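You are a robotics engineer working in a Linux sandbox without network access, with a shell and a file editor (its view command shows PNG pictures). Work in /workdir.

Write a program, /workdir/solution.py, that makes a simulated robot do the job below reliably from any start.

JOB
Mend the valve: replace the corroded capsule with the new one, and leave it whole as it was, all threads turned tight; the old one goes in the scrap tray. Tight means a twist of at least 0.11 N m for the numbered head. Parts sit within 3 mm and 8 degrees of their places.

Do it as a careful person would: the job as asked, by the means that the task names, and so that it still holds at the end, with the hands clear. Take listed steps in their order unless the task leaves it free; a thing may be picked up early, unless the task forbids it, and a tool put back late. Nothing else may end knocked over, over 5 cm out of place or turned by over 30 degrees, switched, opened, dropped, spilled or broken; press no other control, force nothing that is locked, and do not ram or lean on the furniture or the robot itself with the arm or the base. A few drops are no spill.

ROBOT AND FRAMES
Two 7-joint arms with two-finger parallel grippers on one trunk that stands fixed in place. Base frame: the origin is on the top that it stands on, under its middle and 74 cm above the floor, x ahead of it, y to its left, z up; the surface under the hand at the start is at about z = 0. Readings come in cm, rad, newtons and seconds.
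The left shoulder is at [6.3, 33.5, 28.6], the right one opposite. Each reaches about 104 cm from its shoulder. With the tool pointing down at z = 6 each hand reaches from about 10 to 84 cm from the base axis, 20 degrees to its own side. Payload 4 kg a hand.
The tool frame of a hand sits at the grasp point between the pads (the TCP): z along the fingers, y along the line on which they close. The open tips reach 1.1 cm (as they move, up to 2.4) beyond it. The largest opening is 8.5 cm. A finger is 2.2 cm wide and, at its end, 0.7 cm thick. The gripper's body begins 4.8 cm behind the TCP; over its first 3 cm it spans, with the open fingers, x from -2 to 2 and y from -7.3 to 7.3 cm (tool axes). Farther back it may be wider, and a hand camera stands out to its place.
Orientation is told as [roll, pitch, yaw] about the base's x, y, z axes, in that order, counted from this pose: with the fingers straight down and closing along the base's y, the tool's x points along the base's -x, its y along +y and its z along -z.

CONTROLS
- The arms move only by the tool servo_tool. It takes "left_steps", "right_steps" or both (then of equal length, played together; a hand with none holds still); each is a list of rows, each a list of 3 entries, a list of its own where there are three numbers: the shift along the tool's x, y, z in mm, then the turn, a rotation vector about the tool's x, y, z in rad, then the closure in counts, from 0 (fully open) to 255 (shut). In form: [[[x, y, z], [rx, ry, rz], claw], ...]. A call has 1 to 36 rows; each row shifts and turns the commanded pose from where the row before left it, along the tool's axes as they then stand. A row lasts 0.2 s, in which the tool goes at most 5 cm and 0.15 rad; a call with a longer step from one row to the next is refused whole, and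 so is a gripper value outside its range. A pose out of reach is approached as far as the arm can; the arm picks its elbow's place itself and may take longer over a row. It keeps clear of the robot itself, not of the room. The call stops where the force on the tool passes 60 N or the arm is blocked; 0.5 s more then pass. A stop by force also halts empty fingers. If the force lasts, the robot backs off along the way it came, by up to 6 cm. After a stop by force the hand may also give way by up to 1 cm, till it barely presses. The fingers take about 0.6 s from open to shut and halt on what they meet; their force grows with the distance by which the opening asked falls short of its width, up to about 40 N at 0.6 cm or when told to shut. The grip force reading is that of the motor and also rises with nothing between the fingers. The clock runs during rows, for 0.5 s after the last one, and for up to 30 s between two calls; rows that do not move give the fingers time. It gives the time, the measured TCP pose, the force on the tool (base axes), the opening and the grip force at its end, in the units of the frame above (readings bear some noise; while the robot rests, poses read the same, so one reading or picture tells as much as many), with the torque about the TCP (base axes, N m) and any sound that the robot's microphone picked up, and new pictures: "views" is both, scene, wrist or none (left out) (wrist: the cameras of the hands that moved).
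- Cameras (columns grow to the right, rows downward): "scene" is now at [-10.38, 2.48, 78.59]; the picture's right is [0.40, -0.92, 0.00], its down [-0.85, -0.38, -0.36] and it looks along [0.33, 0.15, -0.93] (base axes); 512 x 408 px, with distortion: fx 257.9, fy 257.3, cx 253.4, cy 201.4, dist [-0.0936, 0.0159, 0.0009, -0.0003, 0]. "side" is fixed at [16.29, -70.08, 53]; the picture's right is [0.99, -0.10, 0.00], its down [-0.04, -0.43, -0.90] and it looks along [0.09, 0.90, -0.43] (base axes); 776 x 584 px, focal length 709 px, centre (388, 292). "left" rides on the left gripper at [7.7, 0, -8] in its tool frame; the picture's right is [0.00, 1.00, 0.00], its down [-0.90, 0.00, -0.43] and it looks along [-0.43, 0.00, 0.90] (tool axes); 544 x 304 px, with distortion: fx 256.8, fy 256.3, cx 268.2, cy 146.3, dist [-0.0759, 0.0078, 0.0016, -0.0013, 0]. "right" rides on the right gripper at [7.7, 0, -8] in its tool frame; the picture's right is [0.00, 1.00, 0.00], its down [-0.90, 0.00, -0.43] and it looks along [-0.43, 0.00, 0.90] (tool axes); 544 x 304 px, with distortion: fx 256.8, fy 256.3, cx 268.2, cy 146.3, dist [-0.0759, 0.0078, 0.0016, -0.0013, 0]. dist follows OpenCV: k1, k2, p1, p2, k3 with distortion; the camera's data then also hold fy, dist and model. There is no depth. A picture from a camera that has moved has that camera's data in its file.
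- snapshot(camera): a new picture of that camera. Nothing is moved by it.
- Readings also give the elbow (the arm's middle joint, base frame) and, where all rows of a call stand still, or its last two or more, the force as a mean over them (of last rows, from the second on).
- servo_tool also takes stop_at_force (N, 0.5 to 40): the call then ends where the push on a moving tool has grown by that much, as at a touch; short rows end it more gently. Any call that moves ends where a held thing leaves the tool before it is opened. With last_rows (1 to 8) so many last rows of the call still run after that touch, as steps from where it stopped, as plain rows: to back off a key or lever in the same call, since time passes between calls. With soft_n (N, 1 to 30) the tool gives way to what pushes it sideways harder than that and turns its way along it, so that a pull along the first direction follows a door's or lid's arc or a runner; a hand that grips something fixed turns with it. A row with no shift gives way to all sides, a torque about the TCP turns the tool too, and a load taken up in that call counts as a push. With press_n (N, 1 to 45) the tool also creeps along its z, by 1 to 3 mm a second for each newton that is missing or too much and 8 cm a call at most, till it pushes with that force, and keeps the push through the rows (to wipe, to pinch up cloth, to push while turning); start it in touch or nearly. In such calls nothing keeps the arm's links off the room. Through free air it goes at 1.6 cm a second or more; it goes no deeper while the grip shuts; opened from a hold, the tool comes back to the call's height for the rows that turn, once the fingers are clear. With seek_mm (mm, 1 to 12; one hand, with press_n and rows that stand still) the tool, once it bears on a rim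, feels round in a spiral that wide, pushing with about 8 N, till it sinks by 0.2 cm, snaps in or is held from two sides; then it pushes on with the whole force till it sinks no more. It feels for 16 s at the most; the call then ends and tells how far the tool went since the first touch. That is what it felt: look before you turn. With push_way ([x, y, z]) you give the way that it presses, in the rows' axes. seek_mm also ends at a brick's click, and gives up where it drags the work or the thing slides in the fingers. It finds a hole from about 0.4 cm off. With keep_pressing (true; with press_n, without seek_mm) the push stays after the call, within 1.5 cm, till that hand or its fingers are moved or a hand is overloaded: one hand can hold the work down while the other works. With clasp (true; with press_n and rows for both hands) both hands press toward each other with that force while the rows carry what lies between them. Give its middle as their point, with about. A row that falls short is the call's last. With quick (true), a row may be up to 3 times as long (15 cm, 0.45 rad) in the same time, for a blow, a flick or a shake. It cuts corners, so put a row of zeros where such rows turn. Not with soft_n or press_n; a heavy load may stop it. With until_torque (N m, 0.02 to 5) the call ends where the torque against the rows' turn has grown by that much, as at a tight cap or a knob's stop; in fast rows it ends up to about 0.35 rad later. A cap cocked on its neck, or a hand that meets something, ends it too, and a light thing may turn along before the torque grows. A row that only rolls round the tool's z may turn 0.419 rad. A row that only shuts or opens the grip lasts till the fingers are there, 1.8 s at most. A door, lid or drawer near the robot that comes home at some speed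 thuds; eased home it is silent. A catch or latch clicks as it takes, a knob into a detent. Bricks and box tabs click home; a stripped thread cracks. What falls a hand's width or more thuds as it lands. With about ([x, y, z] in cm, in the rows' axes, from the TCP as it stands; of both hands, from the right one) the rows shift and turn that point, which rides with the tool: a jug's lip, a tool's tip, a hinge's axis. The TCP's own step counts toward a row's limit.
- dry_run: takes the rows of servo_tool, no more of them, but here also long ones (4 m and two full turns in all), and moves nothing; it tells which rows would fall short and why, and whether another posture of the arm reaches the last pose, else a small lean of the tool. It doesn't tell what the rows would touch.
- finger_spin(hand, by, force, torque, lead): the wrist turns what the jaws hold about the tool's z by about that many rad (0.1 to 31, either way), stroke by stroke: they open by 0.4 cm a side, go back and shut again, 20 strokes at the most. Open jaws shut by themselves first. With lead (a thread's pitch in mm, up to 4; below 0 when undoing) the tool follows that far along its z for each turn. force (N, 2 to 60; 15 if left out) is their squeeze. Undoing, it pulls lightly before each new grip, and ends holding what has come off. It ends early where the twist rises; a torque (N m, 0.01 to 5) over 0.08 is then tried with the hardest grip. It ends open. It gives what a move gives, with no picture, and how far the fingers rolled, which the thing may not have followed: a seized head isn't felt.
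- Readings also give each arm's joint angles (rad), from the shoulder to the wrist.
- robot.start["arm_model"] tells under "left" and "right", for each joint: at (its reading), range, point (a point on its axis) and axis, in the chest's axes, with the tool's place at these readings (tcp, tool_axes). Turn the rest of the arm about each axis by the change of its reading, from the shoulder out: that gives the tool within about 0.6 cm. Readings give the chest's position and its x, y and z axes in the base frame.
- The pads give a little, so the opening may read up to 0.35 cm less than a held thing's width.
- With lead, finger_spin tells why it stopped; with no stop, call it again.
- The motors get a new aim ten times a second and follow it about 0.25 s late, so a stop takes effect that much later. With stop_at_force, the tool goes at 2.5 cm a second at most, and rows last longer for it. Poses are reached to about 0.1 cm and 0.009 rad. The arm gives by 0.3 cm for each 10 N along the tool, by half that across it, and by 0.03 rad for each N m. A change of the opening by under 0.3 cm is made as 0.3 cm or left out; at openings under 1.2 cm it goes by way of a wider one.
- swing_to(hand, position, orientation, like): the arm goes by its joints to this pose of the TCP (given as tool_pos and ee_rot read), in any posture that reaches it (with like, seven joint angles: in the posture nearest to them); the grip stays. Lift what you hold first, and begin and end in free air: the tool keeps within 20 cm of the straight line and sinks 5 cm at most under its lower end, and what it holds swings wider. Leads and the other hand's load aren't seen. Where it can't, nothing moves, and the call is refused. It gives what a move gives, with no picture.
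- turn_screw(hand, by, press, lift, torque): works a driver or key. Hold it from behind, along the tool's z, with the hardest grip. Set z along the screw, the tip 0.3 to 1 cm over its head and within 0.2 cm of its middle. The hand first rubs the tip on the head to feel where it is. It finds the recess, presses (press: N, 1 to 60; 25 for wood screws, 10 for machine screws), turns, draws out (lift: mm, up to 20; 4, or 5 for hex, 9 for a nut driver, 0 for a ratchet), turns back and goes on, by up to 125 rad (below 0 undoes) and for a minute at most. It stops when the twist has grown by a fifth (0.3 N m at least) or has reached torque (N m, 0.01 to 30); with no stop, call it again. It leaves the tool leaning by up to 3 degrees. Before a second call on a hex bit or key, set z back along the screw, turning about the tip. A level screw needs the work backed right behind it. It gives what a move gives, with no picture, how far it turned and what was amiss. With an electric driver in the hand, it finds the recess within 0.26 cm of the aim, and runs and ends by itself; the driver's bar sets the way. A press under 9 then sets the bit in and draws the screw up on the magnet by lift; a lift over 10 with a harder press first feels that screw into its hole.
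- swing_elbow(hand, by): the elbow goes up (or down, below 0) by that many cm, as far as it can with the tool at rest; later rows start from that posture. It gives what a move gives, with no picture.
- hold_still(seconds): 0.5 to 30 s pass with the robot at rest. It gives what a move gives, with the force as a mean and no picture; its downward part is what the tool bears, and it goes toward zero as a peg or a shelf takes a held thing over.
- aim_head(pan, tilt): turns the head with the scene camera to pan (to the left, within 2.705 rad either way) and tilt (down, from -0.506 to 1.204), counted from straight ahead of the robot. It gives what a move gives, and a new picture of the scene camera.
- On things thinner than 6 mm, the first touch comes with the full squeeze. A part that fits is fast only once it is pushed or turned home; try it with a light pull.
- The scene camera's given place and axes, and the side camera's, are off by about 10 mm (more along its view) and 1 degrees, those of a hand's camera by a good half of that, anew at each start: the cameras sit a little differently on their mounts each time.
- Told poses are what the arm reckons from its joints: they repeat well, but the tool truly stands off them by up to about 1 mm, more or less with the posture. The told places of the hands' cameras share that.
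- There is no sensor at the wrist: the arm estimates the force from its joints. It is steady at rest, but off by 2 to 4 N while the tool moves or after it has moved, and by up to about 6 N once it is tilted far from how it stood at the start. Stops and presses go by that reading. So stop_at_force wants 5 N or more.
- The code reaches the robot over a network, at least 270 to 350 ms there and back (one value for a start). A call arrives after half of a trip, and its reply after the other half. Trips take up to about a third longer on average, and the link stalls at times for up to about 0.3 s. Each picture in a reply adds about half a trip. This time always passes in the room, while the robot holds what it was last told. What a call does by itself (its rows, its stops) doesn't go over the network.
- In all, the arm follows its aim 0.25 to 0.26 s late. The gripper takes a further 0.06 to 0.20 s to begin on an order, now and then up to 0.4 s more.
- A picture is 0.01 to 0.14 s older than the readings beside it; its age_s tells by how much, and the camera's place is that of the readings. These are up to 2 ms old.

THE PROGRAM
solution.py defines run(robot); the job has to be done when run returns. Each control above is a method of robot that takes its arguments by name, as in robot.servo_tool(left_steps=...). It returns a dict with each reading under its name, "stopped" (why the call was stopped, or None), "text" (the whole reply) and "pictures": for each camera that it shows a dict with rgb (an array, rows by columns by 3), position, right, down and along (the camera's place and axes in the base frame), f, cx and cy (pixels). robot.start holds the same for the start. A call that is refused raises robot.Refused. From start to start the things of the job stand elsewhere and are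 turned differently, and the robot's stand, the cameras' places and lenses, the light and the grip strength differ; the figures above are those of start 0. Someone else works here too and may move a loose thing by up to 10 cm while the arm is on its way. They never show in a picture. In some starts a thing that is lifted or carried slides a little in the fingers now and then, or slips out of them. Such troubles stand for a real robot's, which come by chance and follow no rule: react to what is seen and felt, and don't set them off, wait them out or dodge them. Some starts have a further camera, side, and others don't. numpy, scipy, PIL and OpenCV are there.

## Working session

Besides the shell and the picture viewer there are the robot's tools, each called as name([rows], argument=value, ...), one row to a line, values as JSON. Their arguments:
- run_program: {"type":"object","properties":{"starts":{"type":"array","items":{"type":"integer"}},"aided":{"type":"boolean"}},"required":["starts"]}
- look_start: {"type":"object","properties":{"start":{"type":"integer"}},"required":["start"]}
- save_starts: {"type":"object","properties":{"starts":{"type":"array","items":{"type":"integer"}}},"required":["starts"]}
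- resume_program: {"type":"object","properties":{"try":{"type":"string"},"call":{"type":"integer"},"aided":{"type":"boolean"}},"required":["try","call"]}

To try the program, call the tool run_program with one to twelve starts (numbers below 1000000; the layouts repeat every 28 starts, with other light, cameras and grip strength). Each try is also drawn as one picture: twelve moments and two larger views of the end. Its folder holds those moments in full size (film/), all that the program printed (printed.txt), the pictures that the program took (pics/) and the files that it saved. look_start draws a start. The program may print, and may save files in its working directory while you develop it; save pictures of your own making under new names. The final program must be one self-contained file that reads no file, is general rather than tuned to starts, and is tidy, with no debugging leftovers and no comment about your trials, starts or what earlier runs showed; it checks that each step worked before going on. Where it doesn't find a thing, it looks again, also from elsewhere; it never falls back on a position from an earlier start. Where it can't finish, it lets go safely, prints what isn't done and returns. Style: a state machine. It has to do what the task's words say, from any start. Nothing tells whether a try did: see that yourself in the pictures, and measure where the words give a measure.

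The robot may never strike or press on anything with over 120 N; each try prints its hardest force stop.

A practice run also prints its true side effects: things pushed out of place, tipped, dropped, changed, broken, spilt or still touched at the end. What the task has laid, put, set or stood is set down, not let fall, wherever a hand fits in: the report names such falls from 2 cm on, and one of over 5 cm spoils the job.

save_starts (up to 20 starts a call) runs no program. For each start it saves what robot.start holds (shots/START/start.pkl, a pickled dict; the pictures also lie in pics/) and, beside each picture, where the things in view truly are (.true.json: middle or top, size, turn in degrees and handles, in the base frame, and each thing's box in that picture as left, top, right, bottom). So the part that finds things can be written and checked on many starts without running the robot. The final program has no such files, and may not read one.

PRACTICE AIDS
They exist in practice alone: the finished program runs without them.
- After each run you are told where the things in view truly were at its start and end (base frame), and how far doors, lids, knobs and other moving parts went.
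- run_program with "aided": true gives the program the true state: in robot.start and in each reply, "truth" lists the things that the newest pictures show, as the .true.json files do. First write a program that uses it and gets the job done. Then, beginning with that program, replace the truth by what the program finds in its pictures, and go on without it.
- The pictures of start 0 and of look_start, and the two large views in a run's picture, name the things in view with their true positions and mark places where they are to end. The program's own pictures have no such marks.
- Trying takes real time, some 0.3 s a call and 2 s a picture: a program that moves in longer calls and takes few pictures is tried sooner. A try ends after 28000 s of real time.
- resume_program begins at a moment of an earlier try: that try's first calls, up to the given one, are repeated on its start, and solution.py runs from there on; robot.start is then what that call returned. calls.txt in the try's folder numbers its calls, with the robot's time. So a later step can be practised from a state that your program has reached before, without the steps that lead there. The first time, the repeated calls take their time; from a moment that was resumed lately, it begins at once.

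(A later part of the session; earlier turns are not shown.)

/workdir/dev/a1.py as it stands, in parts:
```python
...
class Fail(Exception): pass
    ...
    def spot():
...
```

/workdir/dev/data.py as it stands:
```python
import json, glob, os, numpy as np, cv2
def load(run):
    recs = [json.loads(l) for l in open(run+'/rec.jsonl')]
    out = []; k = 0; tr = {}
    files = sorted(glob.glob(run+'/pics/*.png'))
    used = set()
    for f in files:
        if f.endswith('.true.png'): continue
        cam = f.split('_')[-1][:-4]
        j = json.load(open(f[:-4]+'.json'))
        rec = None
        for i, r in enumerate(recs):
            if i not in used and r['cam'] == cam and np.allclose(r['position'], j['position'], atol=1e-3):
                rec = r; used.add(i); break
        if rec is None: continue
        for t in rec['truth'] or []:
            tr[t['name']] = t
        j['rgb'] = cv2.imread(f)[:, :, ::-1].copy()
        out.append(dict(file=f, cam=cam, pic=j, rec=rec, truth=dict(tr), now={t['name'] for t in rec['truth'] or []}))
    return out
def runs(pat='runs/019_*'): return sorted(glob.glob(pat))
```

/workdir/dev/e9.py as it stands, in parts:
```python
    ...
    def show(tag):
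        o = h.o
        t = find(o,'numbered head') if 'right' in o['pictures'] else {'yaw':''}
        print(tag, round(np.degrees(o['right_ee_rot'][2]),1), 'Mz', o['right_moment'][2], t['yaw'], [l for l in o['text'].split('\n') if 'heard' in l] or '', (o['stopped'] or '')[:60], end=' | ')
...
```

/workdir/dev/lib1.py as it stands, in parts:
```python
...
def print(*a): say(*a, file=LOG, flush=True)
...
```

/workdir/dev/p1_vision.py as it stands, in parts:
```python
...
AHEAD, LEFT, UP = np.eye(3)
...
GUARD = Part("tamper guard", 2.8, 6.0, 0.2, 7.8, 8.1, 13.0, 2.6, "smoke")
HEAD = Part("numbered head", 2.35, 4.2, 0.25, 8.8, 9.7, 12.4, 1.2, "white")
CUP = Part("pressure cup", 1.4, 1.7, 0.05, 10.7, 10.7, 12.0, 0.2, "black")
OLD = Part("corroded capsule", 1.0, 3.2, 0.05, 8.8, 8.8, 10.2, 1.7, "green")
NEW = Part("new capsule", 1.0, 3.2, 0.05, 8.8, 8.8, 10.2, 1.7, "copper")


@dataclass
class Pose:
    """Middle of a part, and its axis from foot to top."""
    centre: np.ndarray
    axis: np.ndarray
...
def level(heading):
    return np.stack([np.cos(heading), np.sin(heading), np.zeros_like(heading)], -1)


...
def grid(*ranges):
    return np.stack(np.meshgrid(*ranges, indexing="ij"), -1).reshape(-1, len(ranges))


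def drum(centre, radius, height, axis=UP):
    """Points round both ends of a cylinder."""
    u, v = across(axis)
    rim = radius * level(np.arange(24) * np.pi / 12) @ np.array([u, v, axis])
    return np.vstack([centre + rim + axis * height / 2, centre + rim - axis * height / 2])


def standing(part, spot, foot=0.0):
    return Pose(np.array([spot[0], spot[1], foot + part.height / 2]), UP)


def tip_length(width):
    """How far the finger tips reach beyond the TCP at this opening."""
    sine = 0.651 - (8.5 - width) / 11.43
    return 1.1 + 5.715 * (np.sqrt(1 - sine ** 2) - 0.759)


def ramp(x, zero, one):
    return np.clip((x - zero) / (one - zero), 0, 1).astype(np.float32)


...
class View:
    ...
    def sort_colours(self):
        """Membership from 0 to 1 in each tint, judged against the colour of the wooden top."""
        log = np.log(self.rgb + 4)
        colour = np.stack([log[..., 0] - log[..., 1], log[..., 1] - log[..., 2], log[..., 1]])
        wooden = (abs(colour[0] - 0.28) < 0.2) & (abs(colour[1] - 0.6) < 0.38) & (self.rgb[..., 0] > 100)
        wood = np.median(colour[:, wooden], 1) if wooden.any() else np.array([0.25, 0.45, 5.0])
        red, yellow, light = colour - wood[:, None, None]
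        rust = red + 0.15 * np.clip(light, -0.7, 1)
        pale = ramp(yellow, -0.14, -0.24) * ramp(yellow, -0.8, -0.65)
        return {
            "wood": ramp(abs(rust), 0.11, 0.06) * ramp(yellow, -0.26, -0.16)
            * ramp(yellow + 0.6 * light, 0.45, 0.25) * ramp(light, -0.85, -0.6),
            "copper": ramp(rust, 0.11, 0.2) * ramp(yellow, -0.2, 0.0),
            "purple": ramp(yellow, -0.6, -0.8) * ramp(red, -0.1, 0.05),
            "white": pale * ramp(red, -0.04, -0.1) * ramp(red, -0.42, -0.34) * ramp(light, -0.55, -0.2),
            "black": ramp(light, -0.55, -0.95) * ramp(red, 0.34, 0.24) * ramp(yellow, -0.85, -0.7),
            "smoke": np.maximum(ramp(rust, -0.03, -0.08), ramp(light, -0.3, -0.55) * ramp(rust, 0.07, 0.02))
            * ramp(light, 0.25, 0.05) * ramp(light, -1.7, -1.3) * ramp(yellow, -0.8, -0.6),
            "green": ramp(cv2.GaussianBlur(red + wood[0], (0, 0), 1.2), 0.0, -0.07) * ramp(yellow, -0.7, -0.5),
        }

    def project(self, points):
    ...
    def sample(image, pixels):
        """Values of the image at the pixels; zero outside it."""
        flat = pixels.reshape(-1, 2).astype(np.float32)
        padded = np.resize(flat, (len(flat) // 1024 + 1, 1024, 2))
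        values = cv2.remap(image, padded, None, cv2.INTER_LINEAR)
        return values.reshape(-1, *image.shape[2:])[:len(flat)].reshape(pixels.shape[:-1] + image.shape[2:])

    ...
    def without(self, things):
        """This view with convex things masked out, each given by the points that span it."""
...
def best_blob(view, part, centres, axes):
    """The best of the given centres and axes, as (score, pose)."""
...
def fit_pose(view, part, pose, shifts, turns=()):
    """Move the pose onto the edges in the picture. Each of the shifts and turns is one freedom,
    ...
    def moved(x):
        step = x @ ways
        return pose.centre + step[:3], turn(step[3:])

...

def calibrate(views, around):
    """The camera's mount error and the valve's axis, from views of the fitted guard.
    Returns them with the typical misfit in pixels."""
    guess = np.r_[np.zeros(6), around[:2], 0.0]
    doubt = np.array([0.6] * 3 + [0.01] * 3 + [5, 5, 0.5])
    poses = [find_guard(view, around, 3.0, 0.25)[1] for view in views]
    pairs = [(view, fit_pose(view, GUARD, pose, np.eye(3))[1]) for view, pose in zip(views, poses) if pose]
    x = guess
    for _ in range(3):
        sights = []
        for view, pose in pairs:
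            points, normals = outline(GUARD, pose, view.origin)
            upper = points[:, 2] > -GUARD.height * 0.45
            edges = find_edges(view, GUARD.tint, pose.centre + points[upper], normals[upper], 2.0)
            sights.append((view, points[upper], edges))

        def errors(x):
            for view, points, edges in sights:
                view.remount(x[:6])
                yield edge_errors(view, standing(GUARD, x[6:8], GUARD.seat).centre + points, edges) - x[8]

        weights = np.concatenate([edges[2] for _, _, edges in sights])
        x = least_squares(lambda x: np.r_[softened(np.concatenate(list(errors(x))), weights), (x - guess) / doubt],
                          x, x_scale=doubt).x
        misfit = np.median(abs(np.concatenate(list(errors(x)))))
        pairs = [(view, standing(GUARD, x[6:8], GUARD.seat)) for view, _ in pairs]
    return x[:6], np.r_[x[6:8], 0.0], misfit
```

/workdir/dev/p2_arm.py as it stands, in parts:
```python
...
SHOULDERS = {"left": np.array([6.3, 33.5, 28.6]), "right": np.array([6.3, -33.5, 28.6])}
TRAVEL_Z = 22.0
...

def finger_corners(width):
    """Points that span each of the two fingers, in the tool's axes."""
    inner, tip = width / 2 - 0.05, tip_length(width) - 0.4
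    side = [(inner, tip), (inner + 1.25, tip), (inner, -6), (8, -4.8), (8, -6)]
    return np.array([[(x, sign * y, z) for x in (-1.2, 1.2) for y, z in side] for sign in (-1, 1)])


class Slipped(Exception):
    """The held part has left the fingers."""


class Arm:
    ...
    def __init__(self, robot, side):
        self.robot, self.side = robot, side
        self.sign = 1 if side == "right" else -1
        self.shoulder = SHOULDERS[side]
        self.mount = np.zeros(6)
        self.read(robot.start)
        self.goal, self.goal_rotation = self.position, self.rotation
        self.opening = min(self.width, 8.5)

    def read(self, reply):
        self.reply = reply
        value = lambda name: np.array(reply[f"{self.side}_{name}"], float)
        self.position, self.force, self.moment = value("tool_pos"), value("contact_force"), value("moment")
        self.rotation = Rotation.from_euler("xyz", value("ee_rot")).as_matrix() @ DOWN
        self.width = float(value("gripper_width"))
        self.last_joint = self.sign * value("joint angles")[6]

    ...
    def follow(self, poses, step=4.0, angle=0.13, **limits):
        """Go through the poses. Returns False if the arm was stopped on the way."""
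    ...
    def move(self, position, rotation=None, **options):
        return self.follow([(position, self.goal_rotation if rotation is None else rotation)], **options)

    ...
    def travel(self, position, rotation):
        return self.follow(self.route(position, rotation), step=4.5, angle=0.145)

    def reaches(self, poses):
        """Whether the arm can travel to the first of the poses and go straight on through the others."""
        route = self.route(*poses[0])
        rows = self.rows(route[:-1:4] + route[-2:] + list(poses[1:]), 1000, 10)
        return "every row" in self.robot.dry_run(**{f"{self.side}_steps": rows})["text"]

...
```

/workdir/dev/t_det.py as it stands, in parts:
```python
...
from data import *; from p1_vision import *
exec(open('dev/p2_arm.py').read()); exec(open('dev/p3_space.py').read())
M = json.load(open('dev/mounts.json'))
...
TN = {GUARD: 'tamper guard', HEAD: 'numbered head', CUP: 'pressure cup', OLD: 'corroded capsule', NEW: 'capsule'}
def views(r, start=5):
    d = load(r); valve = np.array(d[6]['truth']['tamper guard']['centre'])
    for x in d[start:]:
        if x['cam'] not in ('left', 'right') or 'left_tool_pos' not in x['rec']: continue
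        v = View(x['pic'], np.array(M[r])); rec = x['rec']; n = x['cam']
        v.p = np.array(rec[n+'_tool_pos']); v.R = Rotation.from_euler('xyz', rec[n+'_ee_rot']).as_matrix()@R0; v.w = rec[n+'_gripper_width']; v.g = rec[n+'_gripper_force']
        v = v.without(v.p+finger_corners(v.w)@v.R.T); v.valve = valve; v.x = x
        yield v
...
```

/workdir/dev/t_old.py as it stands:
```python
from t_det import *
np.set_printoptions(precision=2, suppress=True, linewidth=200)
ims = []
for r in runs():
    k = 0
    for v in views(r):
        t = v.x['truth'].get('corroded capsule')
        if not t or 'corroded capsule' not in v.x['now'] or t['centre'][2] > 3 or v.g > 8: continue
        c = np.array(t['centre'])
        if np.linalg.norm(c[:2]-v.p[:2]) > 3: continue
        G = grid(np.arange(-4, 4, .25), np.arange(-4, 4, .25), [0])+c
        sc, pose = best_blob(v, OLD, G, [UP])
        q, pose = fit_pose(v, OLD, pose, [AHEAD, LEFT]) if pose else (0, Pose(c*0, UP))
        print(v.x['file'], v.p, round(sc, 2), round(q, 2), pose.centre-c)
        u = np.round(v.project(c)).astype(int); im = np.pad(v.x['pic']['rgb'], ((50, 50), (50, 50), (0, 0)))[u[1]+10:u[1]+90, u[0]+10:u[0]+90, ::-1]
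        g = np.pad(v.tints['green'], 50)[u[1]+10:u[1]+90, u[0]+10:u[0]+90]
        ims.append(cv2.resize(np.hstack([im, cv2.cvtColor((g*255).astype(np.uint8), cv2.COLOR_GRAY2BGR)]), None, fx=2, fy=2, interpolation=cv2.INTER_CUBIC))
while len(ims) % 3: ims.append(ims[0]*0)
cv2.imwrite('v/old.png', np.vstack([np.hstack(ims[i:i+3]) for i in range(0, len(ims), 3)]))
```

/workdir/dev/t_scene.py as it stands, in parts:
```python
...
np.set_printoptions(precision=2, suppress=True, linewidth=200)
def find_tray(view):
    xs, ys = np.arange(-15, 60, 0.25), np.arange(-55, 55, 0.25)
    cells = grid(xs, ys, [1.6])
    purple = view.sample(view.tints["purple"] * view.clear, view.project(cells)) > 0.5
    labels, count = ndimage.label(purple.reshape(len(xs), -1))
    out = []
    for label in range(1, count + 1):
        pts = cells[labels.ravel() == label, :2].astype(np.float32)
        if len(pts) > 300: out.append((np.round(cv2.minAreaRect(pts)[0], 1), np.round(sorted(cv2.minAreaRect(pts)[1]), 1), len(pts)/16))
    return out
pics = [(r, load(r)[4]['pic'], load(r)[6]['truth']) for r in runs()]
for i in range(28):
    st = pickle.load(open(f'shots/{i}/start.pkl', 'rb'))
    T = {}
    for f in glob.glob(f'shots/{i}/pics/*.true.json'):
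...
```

```bash
cd /workdir && python - <<'EOF'
s = open('dev/p1_vision.py').read()
s = s.replace('''ramp(cv2.GaussianBlur(red + wood[0], (0, 0), 1.2), 0.0, -0.07)''', '''ramp(cv2.GaussianBlur(red, (0, 0), 1.0), -0.15, -0.25)''')
s = s.replace('''def calibrate(views, around):''', '''def find_tray(view):
    """The purple tray with its long side as the axis, or None unless it shows whole."""
    xs, ys = np.arange(-15, 60, 0.25), np.arange(-55, 55, 0.25)
    cells = grid(xs, ys, [1.6])
    purple = view.sample(view.tints["purple"] * view.clear, view.project(cells)) > 0.5
    labels, count = ndimage.label(purple.reshape(len(xs), -1))
    for label in np.flatnonzero(np.bincount(labels.ravel())[1:] > 600) + 1:
        middle, sides, angle = cv2.minAreaRect(cells[labels.ravel() == label, :2].astype(np.float32))
        if np.allclose(sorted(sides), TRAY_SIDES, atol=1.2):
            return Pose(np.r_[middle, 0.0], level(np.radians(angle + 90 * (sides[1] > sides[0]))))
    return None


def calibrate(views, around):''')
s = s.replace('''"copper")


@dataclass
class Pose:''', '''"copper")
THREAD_LEAD = 0.3 / (2 * np.pi)
TRAY_SIDES, TRAY_RIM, TRAY_FLOOR = np.array([8.5, 11.0]), 2.2, 0.4


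@dataclass
class Pose:''')
open('dev/p1_vision.py','w').write(s)

s = open('dev/p2_arm.py').read()
s = s.replace('''        self.mount = np.zeros(6)
''', '''        self.ease = 0.8 * self.sign     # the wrist angle at which it works most freely
        self.mount = np.zeros(6)        # the error of its camera's mount
        self.valve = None               # the valve's axis as this arm reckons it
        self.heard = ""
''')
s = s.replace('''        self.reply = reply
''', '''        self.reply = reply
        self.heard += reply["text"].partition("heard:")[2].partition("\\n")[0]
''')
s = s.replace('''        return self.follow(self.route(position, rotation), step=4.5, angle=0.145)
''', '''        if self.follow(self.route(position, rotation), step=4.5, angle=0.145):
            return True
        return not self.reply["stopped"] and self.move(position, rotation)

    def rise(self):
        return self.move(above(self.goal), step=2.5)
''')
s = s.replace('''    def reaches(self, poses):
        """Whether the arm can travel to the first of the poses and go straight on through the others."""
        route = self.route(*poses[0])
        rows = self.rows(route[:-1:4] + route[-2:] + list(poses[1:]), 1000, 10)
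''', '''    def reaches(self, position, rotation):
        route = self.route(position, rotation)
        rows = self.rows(route[:-2:4] + route[-2:], 1000, 10)
''')
s = s.replace('''def finger_corners(width):''', '''def above(position):
    return np.r_[position[:2], max(position[2], TRAVEL_Z)]


def finger_corners(width):''')
s = s.replace('''class Slipped(Exception):''', '''def hand_balls(width):
    """Balls that fill the hand and its camera: x, y, z in the tool's axes, and the radius."""
    half, tip = width / 2, tip_length(width)
    middle = [(7.7, 0, -9, 2.6), (5, 0, -11, 2.5), (0, 0, -9, 4), (0, 0, -13, 4.3), (0, 0, -17, 4.8), (0, 0, -22, 4.8)]
    side = np.array([(-0.5, half + 0.4, tip - 0.5, 0.6), (0.5, half + 0.4, tip - 0.5, 0.6),
                     (0, half + 0.6, tip - 2.5, 1.3), (0, half + 1.8, tip - 5.2, 1.9),
                     (0, half / 2 + 3.6, -6.3, 2), (5.5, 2.5, -17.5, 2.5)])
    return np.vstack([middle, side, side * [1, -1, 1, 1]])


class Slipped(Exception):''')
open('dev/p2_arm.py','w').write(s)
EOF
cat > dev/p3_space.py <<'EOF'


# ---------------------------------------------------------------- what stands on the top

# Obstacles of known shape are upright posts: x, y, radius, bottom, top.
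ROBOT_POSTS = ([(0, 0, 5.0, 0, 9.5)] + [(x, 0, 3.4, 9.0, 12.5) for x in (-9, -6, -3, 0, 3, 5.5)]
               + [(-0.2 * z + 2, 0, 2.6, z, z + 8) for z in (12, 20, 28, 36)]
               + [(x, y, 5.5, 0, 36) for x, y, _ in SHOULDERS.values()])
HEADINGS = level(np.arange(12) * np.pi / 12)


def post_drums(posts):
    return [drum(np.array([x, y, (bottom + top) / 2]), radius, top - bottom) for x, y, radius, bottom, top in posts]


def half_height(part, axis):
    return part.radius if abs(axis[2]) < 0.5 else part.height / 2


class Space:
    """How high things may stand on the top: no higher than any ray that ends on bare wood."""
    CORNER = np.array([-25.0, -55.0, 0.0])
    LEVELS = np.arange(29)

    def __init__(self):
        self.height = np.full((90, 111), 28)
        self.field = None

    def carve(self, view, margin=5):
        loose = cv2.dilate(np.maximum(view.tints["purple"], view.tints["copper"]), np.ones((7, 7)))
        bare = (np.maximum(view.tints["wood"], loose) * view.clear > 0.4).astype(np.uint8)
        bare = cv2.erode(cv2.medianBlur(bare, 5), np.ones((margin, margin)))
        _, labels, stats, _ = cv2.connectedComponentsWithStats(bare)
        bare = (bare * (stats[labels, cv2.CC_STAT_AREA] > 6000)).astype(np.float32)
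        voxels = np.argwhere(self.LEVELS < self.height[..., None])
        free = voxels[view.sample(bare, view.project(voxels + self.CORNER)) > 0.5]
        np.minimum.at(self.height, (free[:, 0], free[:, 1]), free[:, 2])
        self.field = None

    def level_off(self, spot, radius):
        """Leave an obstacle of known shape out of the map."""
        cells = np.moveaxis(np.indices(self.height.shape), 0, -1) + self.CORNER[:2]
        self.height[np.linalg.norm(cells - spot[:2], axis=-1) < radius] = 0
        self.field = None

    def bare(self, spots):
        """The share of bare top close round each spot."""
        share = ndimage.uniform_filter((self.height == 0).astype(float), 3)
        return ndimage.map_coordinates(share, (spots - self.CORNER)[:, :2].T, order=1)

    def room(self, points, posts):
        """Distance from each point to the nearest obstacle."""
        if self.field is None:
            self.field = ndimage.distance_transform_edt(self.LEVELS >= self.height[..., None])
        flat = points.reshape(-1, 3)
        room = ndimage.map_coordinates(self.field, (flat - self.CORNER).T, order=1, mode="nearest")
        room += np.maximum(flat[:, 2] - self.LEVELS[-1], 0) - 0.3
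        for x, y, radius, bottom, top in posts:
            beside = np.hypot(flat[:, 0] - x, flat[:, 1] - y) - radius
            beyond = np.maximum(bottom - flat[:, 2], flat[:, 2] - top)
            outside = np.hypot(np.maximum(beside, 0), np.maximum(beyond, 0))
            room = np.minimum(room, outside + np.minimum(np.maximum(beside, beyond), 0))
        return room.reshape(points.shape[:-1])


class Bench:
    """The valve, the tray and the loose parts as last seen, and the free space between them."""

    def __init__(self):
        self.space = Space()
        self.valve = None
        self.tray = None
        self.loose = {}
        self.misses = []    # spots where a part was expected and did not show
        self.shunned = []   # spots where a part could not be set down

    def in_tray(self, spots):
        axes = np.array([np.cross(UP, self.tray.axis), self.tray.axis])
        return np.all(abs((spots - self.tray.centre) @ axes.T) < TRAY_SIDES / 2 - 0.5, axis=-1)

    def floor(self, spots):
        return TRAY_FLOOR * self.in_tray(spots)

    def part_posts(self, without):
        return [(*pose.centre[:2], np.hypot(part.radius, pose.lying * part.height / 2), 0, 2 * pose.centre[2])
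                for part, pose in self.loose.items() if part is not without]

    def posts(self, without):
        """Every obstacle of known shape but one part."""
        rim = grid(np.linspace(-0.5, 0.5, 9), np.linspace(-0.5, 0.5, 12))
        rim = (rim[abs(rim).max(1) == 0.5] * TRAY_SIDES) @ [np.cross(UP, self.tray.axis), self.tray.axis]
        return (ROBOT_POSTS + [(*self.valve[:2], 5.5, 0, 7), (*self.valve[:2], 3.1, 0, 14)]
                + [(x, y, 0.2, 0, TRAY_RIM) for x, y, _ in rim + self.tray.centre] + self.part_posts(without))

    def hand_room(self, poses, width, without):
        """The least gap to anything as the hand comes down to each pose."""
        balls = hand_balls(width)
        points = np.array([position + balls[:, :3] @ rotation.T for position, rotation in poses])
        points = points + np.multiply.outer([0, 3, 6, 9], UP)[:, None, None]
        return (self.space.room(points, self.posts(without)) - balls[:, 3]).min((0, 2))

    def parking(self, arm, part):
        """A roomy spot near the valve that the arm reaches well, as (cost, spot)."""
        spots = grid(np.arange(5, 45), np.arange(-42, 43), [0.0])
        room = self.space.room(spots, self.posts(part) + [(x, y, 0, 0, 1) for x, y, _ in self.shunned])
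        reach = np.linalg.norm((spots - arm.shoulder)[:, :2], axis=1)
        costs = (2 * np.maximum(7.5 - room, 0) + 20 * self.in_tray(spots) + 2 * np.maximum(31 - reach, 0)
                 + np.maximum(reach - 62, 0) + 0.2 * np.linalg.norm(spots - self.valve, axis=1))
        return costs.min(), spots[costs.argmin()]

    def sight(self, view, part, around, radius):
        """The part on the top within a radius of a spot, standing or lying; None if it does not show."""
        hidden = ROBOT_POSTS + [(*self.valve[:2], 3.3, 2, 14)] + self.part_posts(part)
        view = view.without(post_drums(hidden))
        span = np.arange(-radius, radius, 0.25 if radius < 6 else 0.4)
        spots = grid(span, span, [0.0]) + around * [1, 1, 0]
        doubts = sum((np.linalg.norm(spots - miss, axis=1) < 1.5 for miss in self.misses), np.zeros(len(spots)))
        spots = spots[(self.space.bare(spots) > 0.3) & (doubts < 3)]
        best = 1.2, None
        for axes, turns, handicap in (([UP], [], 0), (HEADINGS, [0.3 * UP], 0.15)):
            centres = spots + UP * (self.floor(spots) + half_height(part, axes[0]))[:, None]
            blob, pose = best_blob(view, part, centres, axes)
            if blob > 0.4:
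                edge, pose = fit_pose(view, part, pose, [AHEAD, LEFT], turns)
                if blob + edge - handicap > best[0]:
                    best = blob + edge - handicap, pose
        return best[1]

    def update(self, view, without):
        """Take in a view from high up, and follow whatever else has been moved."""
        self.space.carve(view)
        self.tray = find_tray(view) or self.tray
        for part, pose in self.loose.items():
            ground, seen = view.share("ground", drum(pose.centre, part.radius / 2, part.height / 2, pose.axis))
            if part is not without and ground > 0.6 and seen > 0.6:
                self.loose[part] = self.sight(view, part, pose.centre, 12) or pose
EOF
cat > dev/t_on.py <<'EOF'
from t_det import *
np.set_printoptions(precision=2, suppress=True, linewidth=200)
def on_valve(view, part, valve):
    fits = []
    for foot in np.arange(part.seat, part.entry + .4, .5):
        pose = standing(part, valve, foot)
        top = drum(pose.centre + UP * part.height * .45, part.radius * .7, 0)
        fits.append((view.share(part.tint, top)[0], fit_pose(view, part, pose, [.1*AHEAD, .1*LEFT, .2*UP])))
    tint, (edge, pose) = max(fits, key=lambda f: f[0] + f[1][0])
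    return tint, edge, pose.centre[2]-part.height/2
E = {}
for r in runs():
    for v in views(r):
        if np.linalg.norm((v.p-v.valve)[:2]) > 1 or abs(v.p[2]-22) > 1 or v.g > 8: continue
        T = v.x['truth']
        on = [p for p in (GUARD, HEAD, CUP, OLD, NEW) if TN[p] in T and np.linalg.norm((np.array(T[TN[p]]['centre'])-v.valve)[:2]) < 1]
        if len(on) == 0: top = None
        else: top = on[0]
        order = [None, OLD, CUP, HEAD, GUARD]
        if top: E.setdefault((top.name, 'there'), []).append(on_valve(v, top, v.valve))
        for nx in {None: [OLD, NEW], OLD: [CUP], NEW: [CUP], CUP: [HEAD], HEAD: [GUARD], GUARD: []}[top]:
            E.setdefault((nx.name, 'absent'), []).append(on_valve(v, nx, v.valve))
for k, a in sorted(E.items()):
    a = np.array(a); print(k, len(a), 'tint', np.percentile(a[:, 0], [0, 10, 50, 90, 100]), 'edge', np.percentile(a[:, 1], [0, 10, 50, 90, 100]), 'foot', np.percentile(a[:, 2], [0, 50, 100]))
EOF
python dev/t_on.py; python dev/t_old.py
```

```text
('corroded capsule', 'there') 11 tint [0.98 1.   1.   1.   1.  ] edge [0.44 0.5  0.61 0.67 0.67] foot [8.75 9.06 9.12]
('new capsule', 'there') 9 tint [0.99 1.   1.   1.   1.  ] edge [0.55 0.58 0.62 0.67 0.71] foot [8.67 8.77 9.05]
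('numbered head', 'absent') 20 tint [0.19 0.22 0.26 0.28 0.31] edge [0.08 0.12 0.15 0.19 0.31] foot [8.75 8.8  9.29]
('numbered head', 'there') 21 tint [1. 1. 1. 1. 1.] edge [0.57 0.58 0.65 0.68 0.76] foot [8.65 8.78 9.01]
('pressure cup', 'absent') 20 tint [0.   0.   0.   0.09 0.15] edge [0.16 0.17 0.23 0.27 0.32] foot [10.71 10.77 12.25]
('pressure cup', 'there') 20 tint [0.68 0.77 0.93 1.   1.  ] edge [0.82 0.85 0.9  0.94 0.98] foot [10.59 10.85 11.01]
('tamper guard', 'absent') 21 tint [0.01 0.02 0.08 0.2  0.54] edge [0.17 0.26 0.34 0.4  0.43] foot [ 7.69  7.75 12.76]
('tamper guard', 'there') 12 tint [0.81 0.92 0.99 1.   1.  ] edge [0.67 0.75 0.84 0.94 0.96] foot [7.63 7.71 8.09]
runs/019_start101/pics/133_left.png [ 20.11 -13.06  22.02] 0.91 0.84 [-0.03  0.07  0.  ]
runs/019_start20/pics/132_right.png [18.49 -5.03 21.97] 0.98 0.92 [ 0.05 -0.02  0.  ]
runs/019_start21/pics/135_left.png [ 38.03 -14.27  22.02] 0.84 0.8 [-0.01  0.08  0.  ]
runs/019_start22/pics/137_left.png [ 24.3  -10.71  21.93] 0.95 0.78 [-0.05  0.08  0.  ]
runs/019_start23/pics/134_left.png [ 21.69 -16.14  22.1 ] 0.96 0.84 [-0.08  0.22  0.  ]
runs/019_start24/pics/135_left.png [ 20.81 -10.79  21.95] 0.91 0.78 [-0.07  0.09  0.  ]
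runs/019_start26/pics/141_right.png [24.46 -2.3  22.04] 0.99 0.92 [ 0.03 -0.05  0.  ]
runs/019_start27/pics/135_left.png [ 21.67 -24.8   22.01] 0.88 0.83 [-0.01  0.15  0.  ]
runs/019_start28/pics/142_right.png [18.39 -3.67 22.03] 0.86 0.92 [ 0.04 -0.04  0.  ]
runs/019_start30/pics/134_left.png [ 11.09 -13.23  22.03] 0.9 0.8 [-0.05  0.13  0.  ]
runs/019_start37/pics/143_left.png [14.22 -5.59 21.91] 0.87 0.97 [-0.13 -0.01  0.  ]
```

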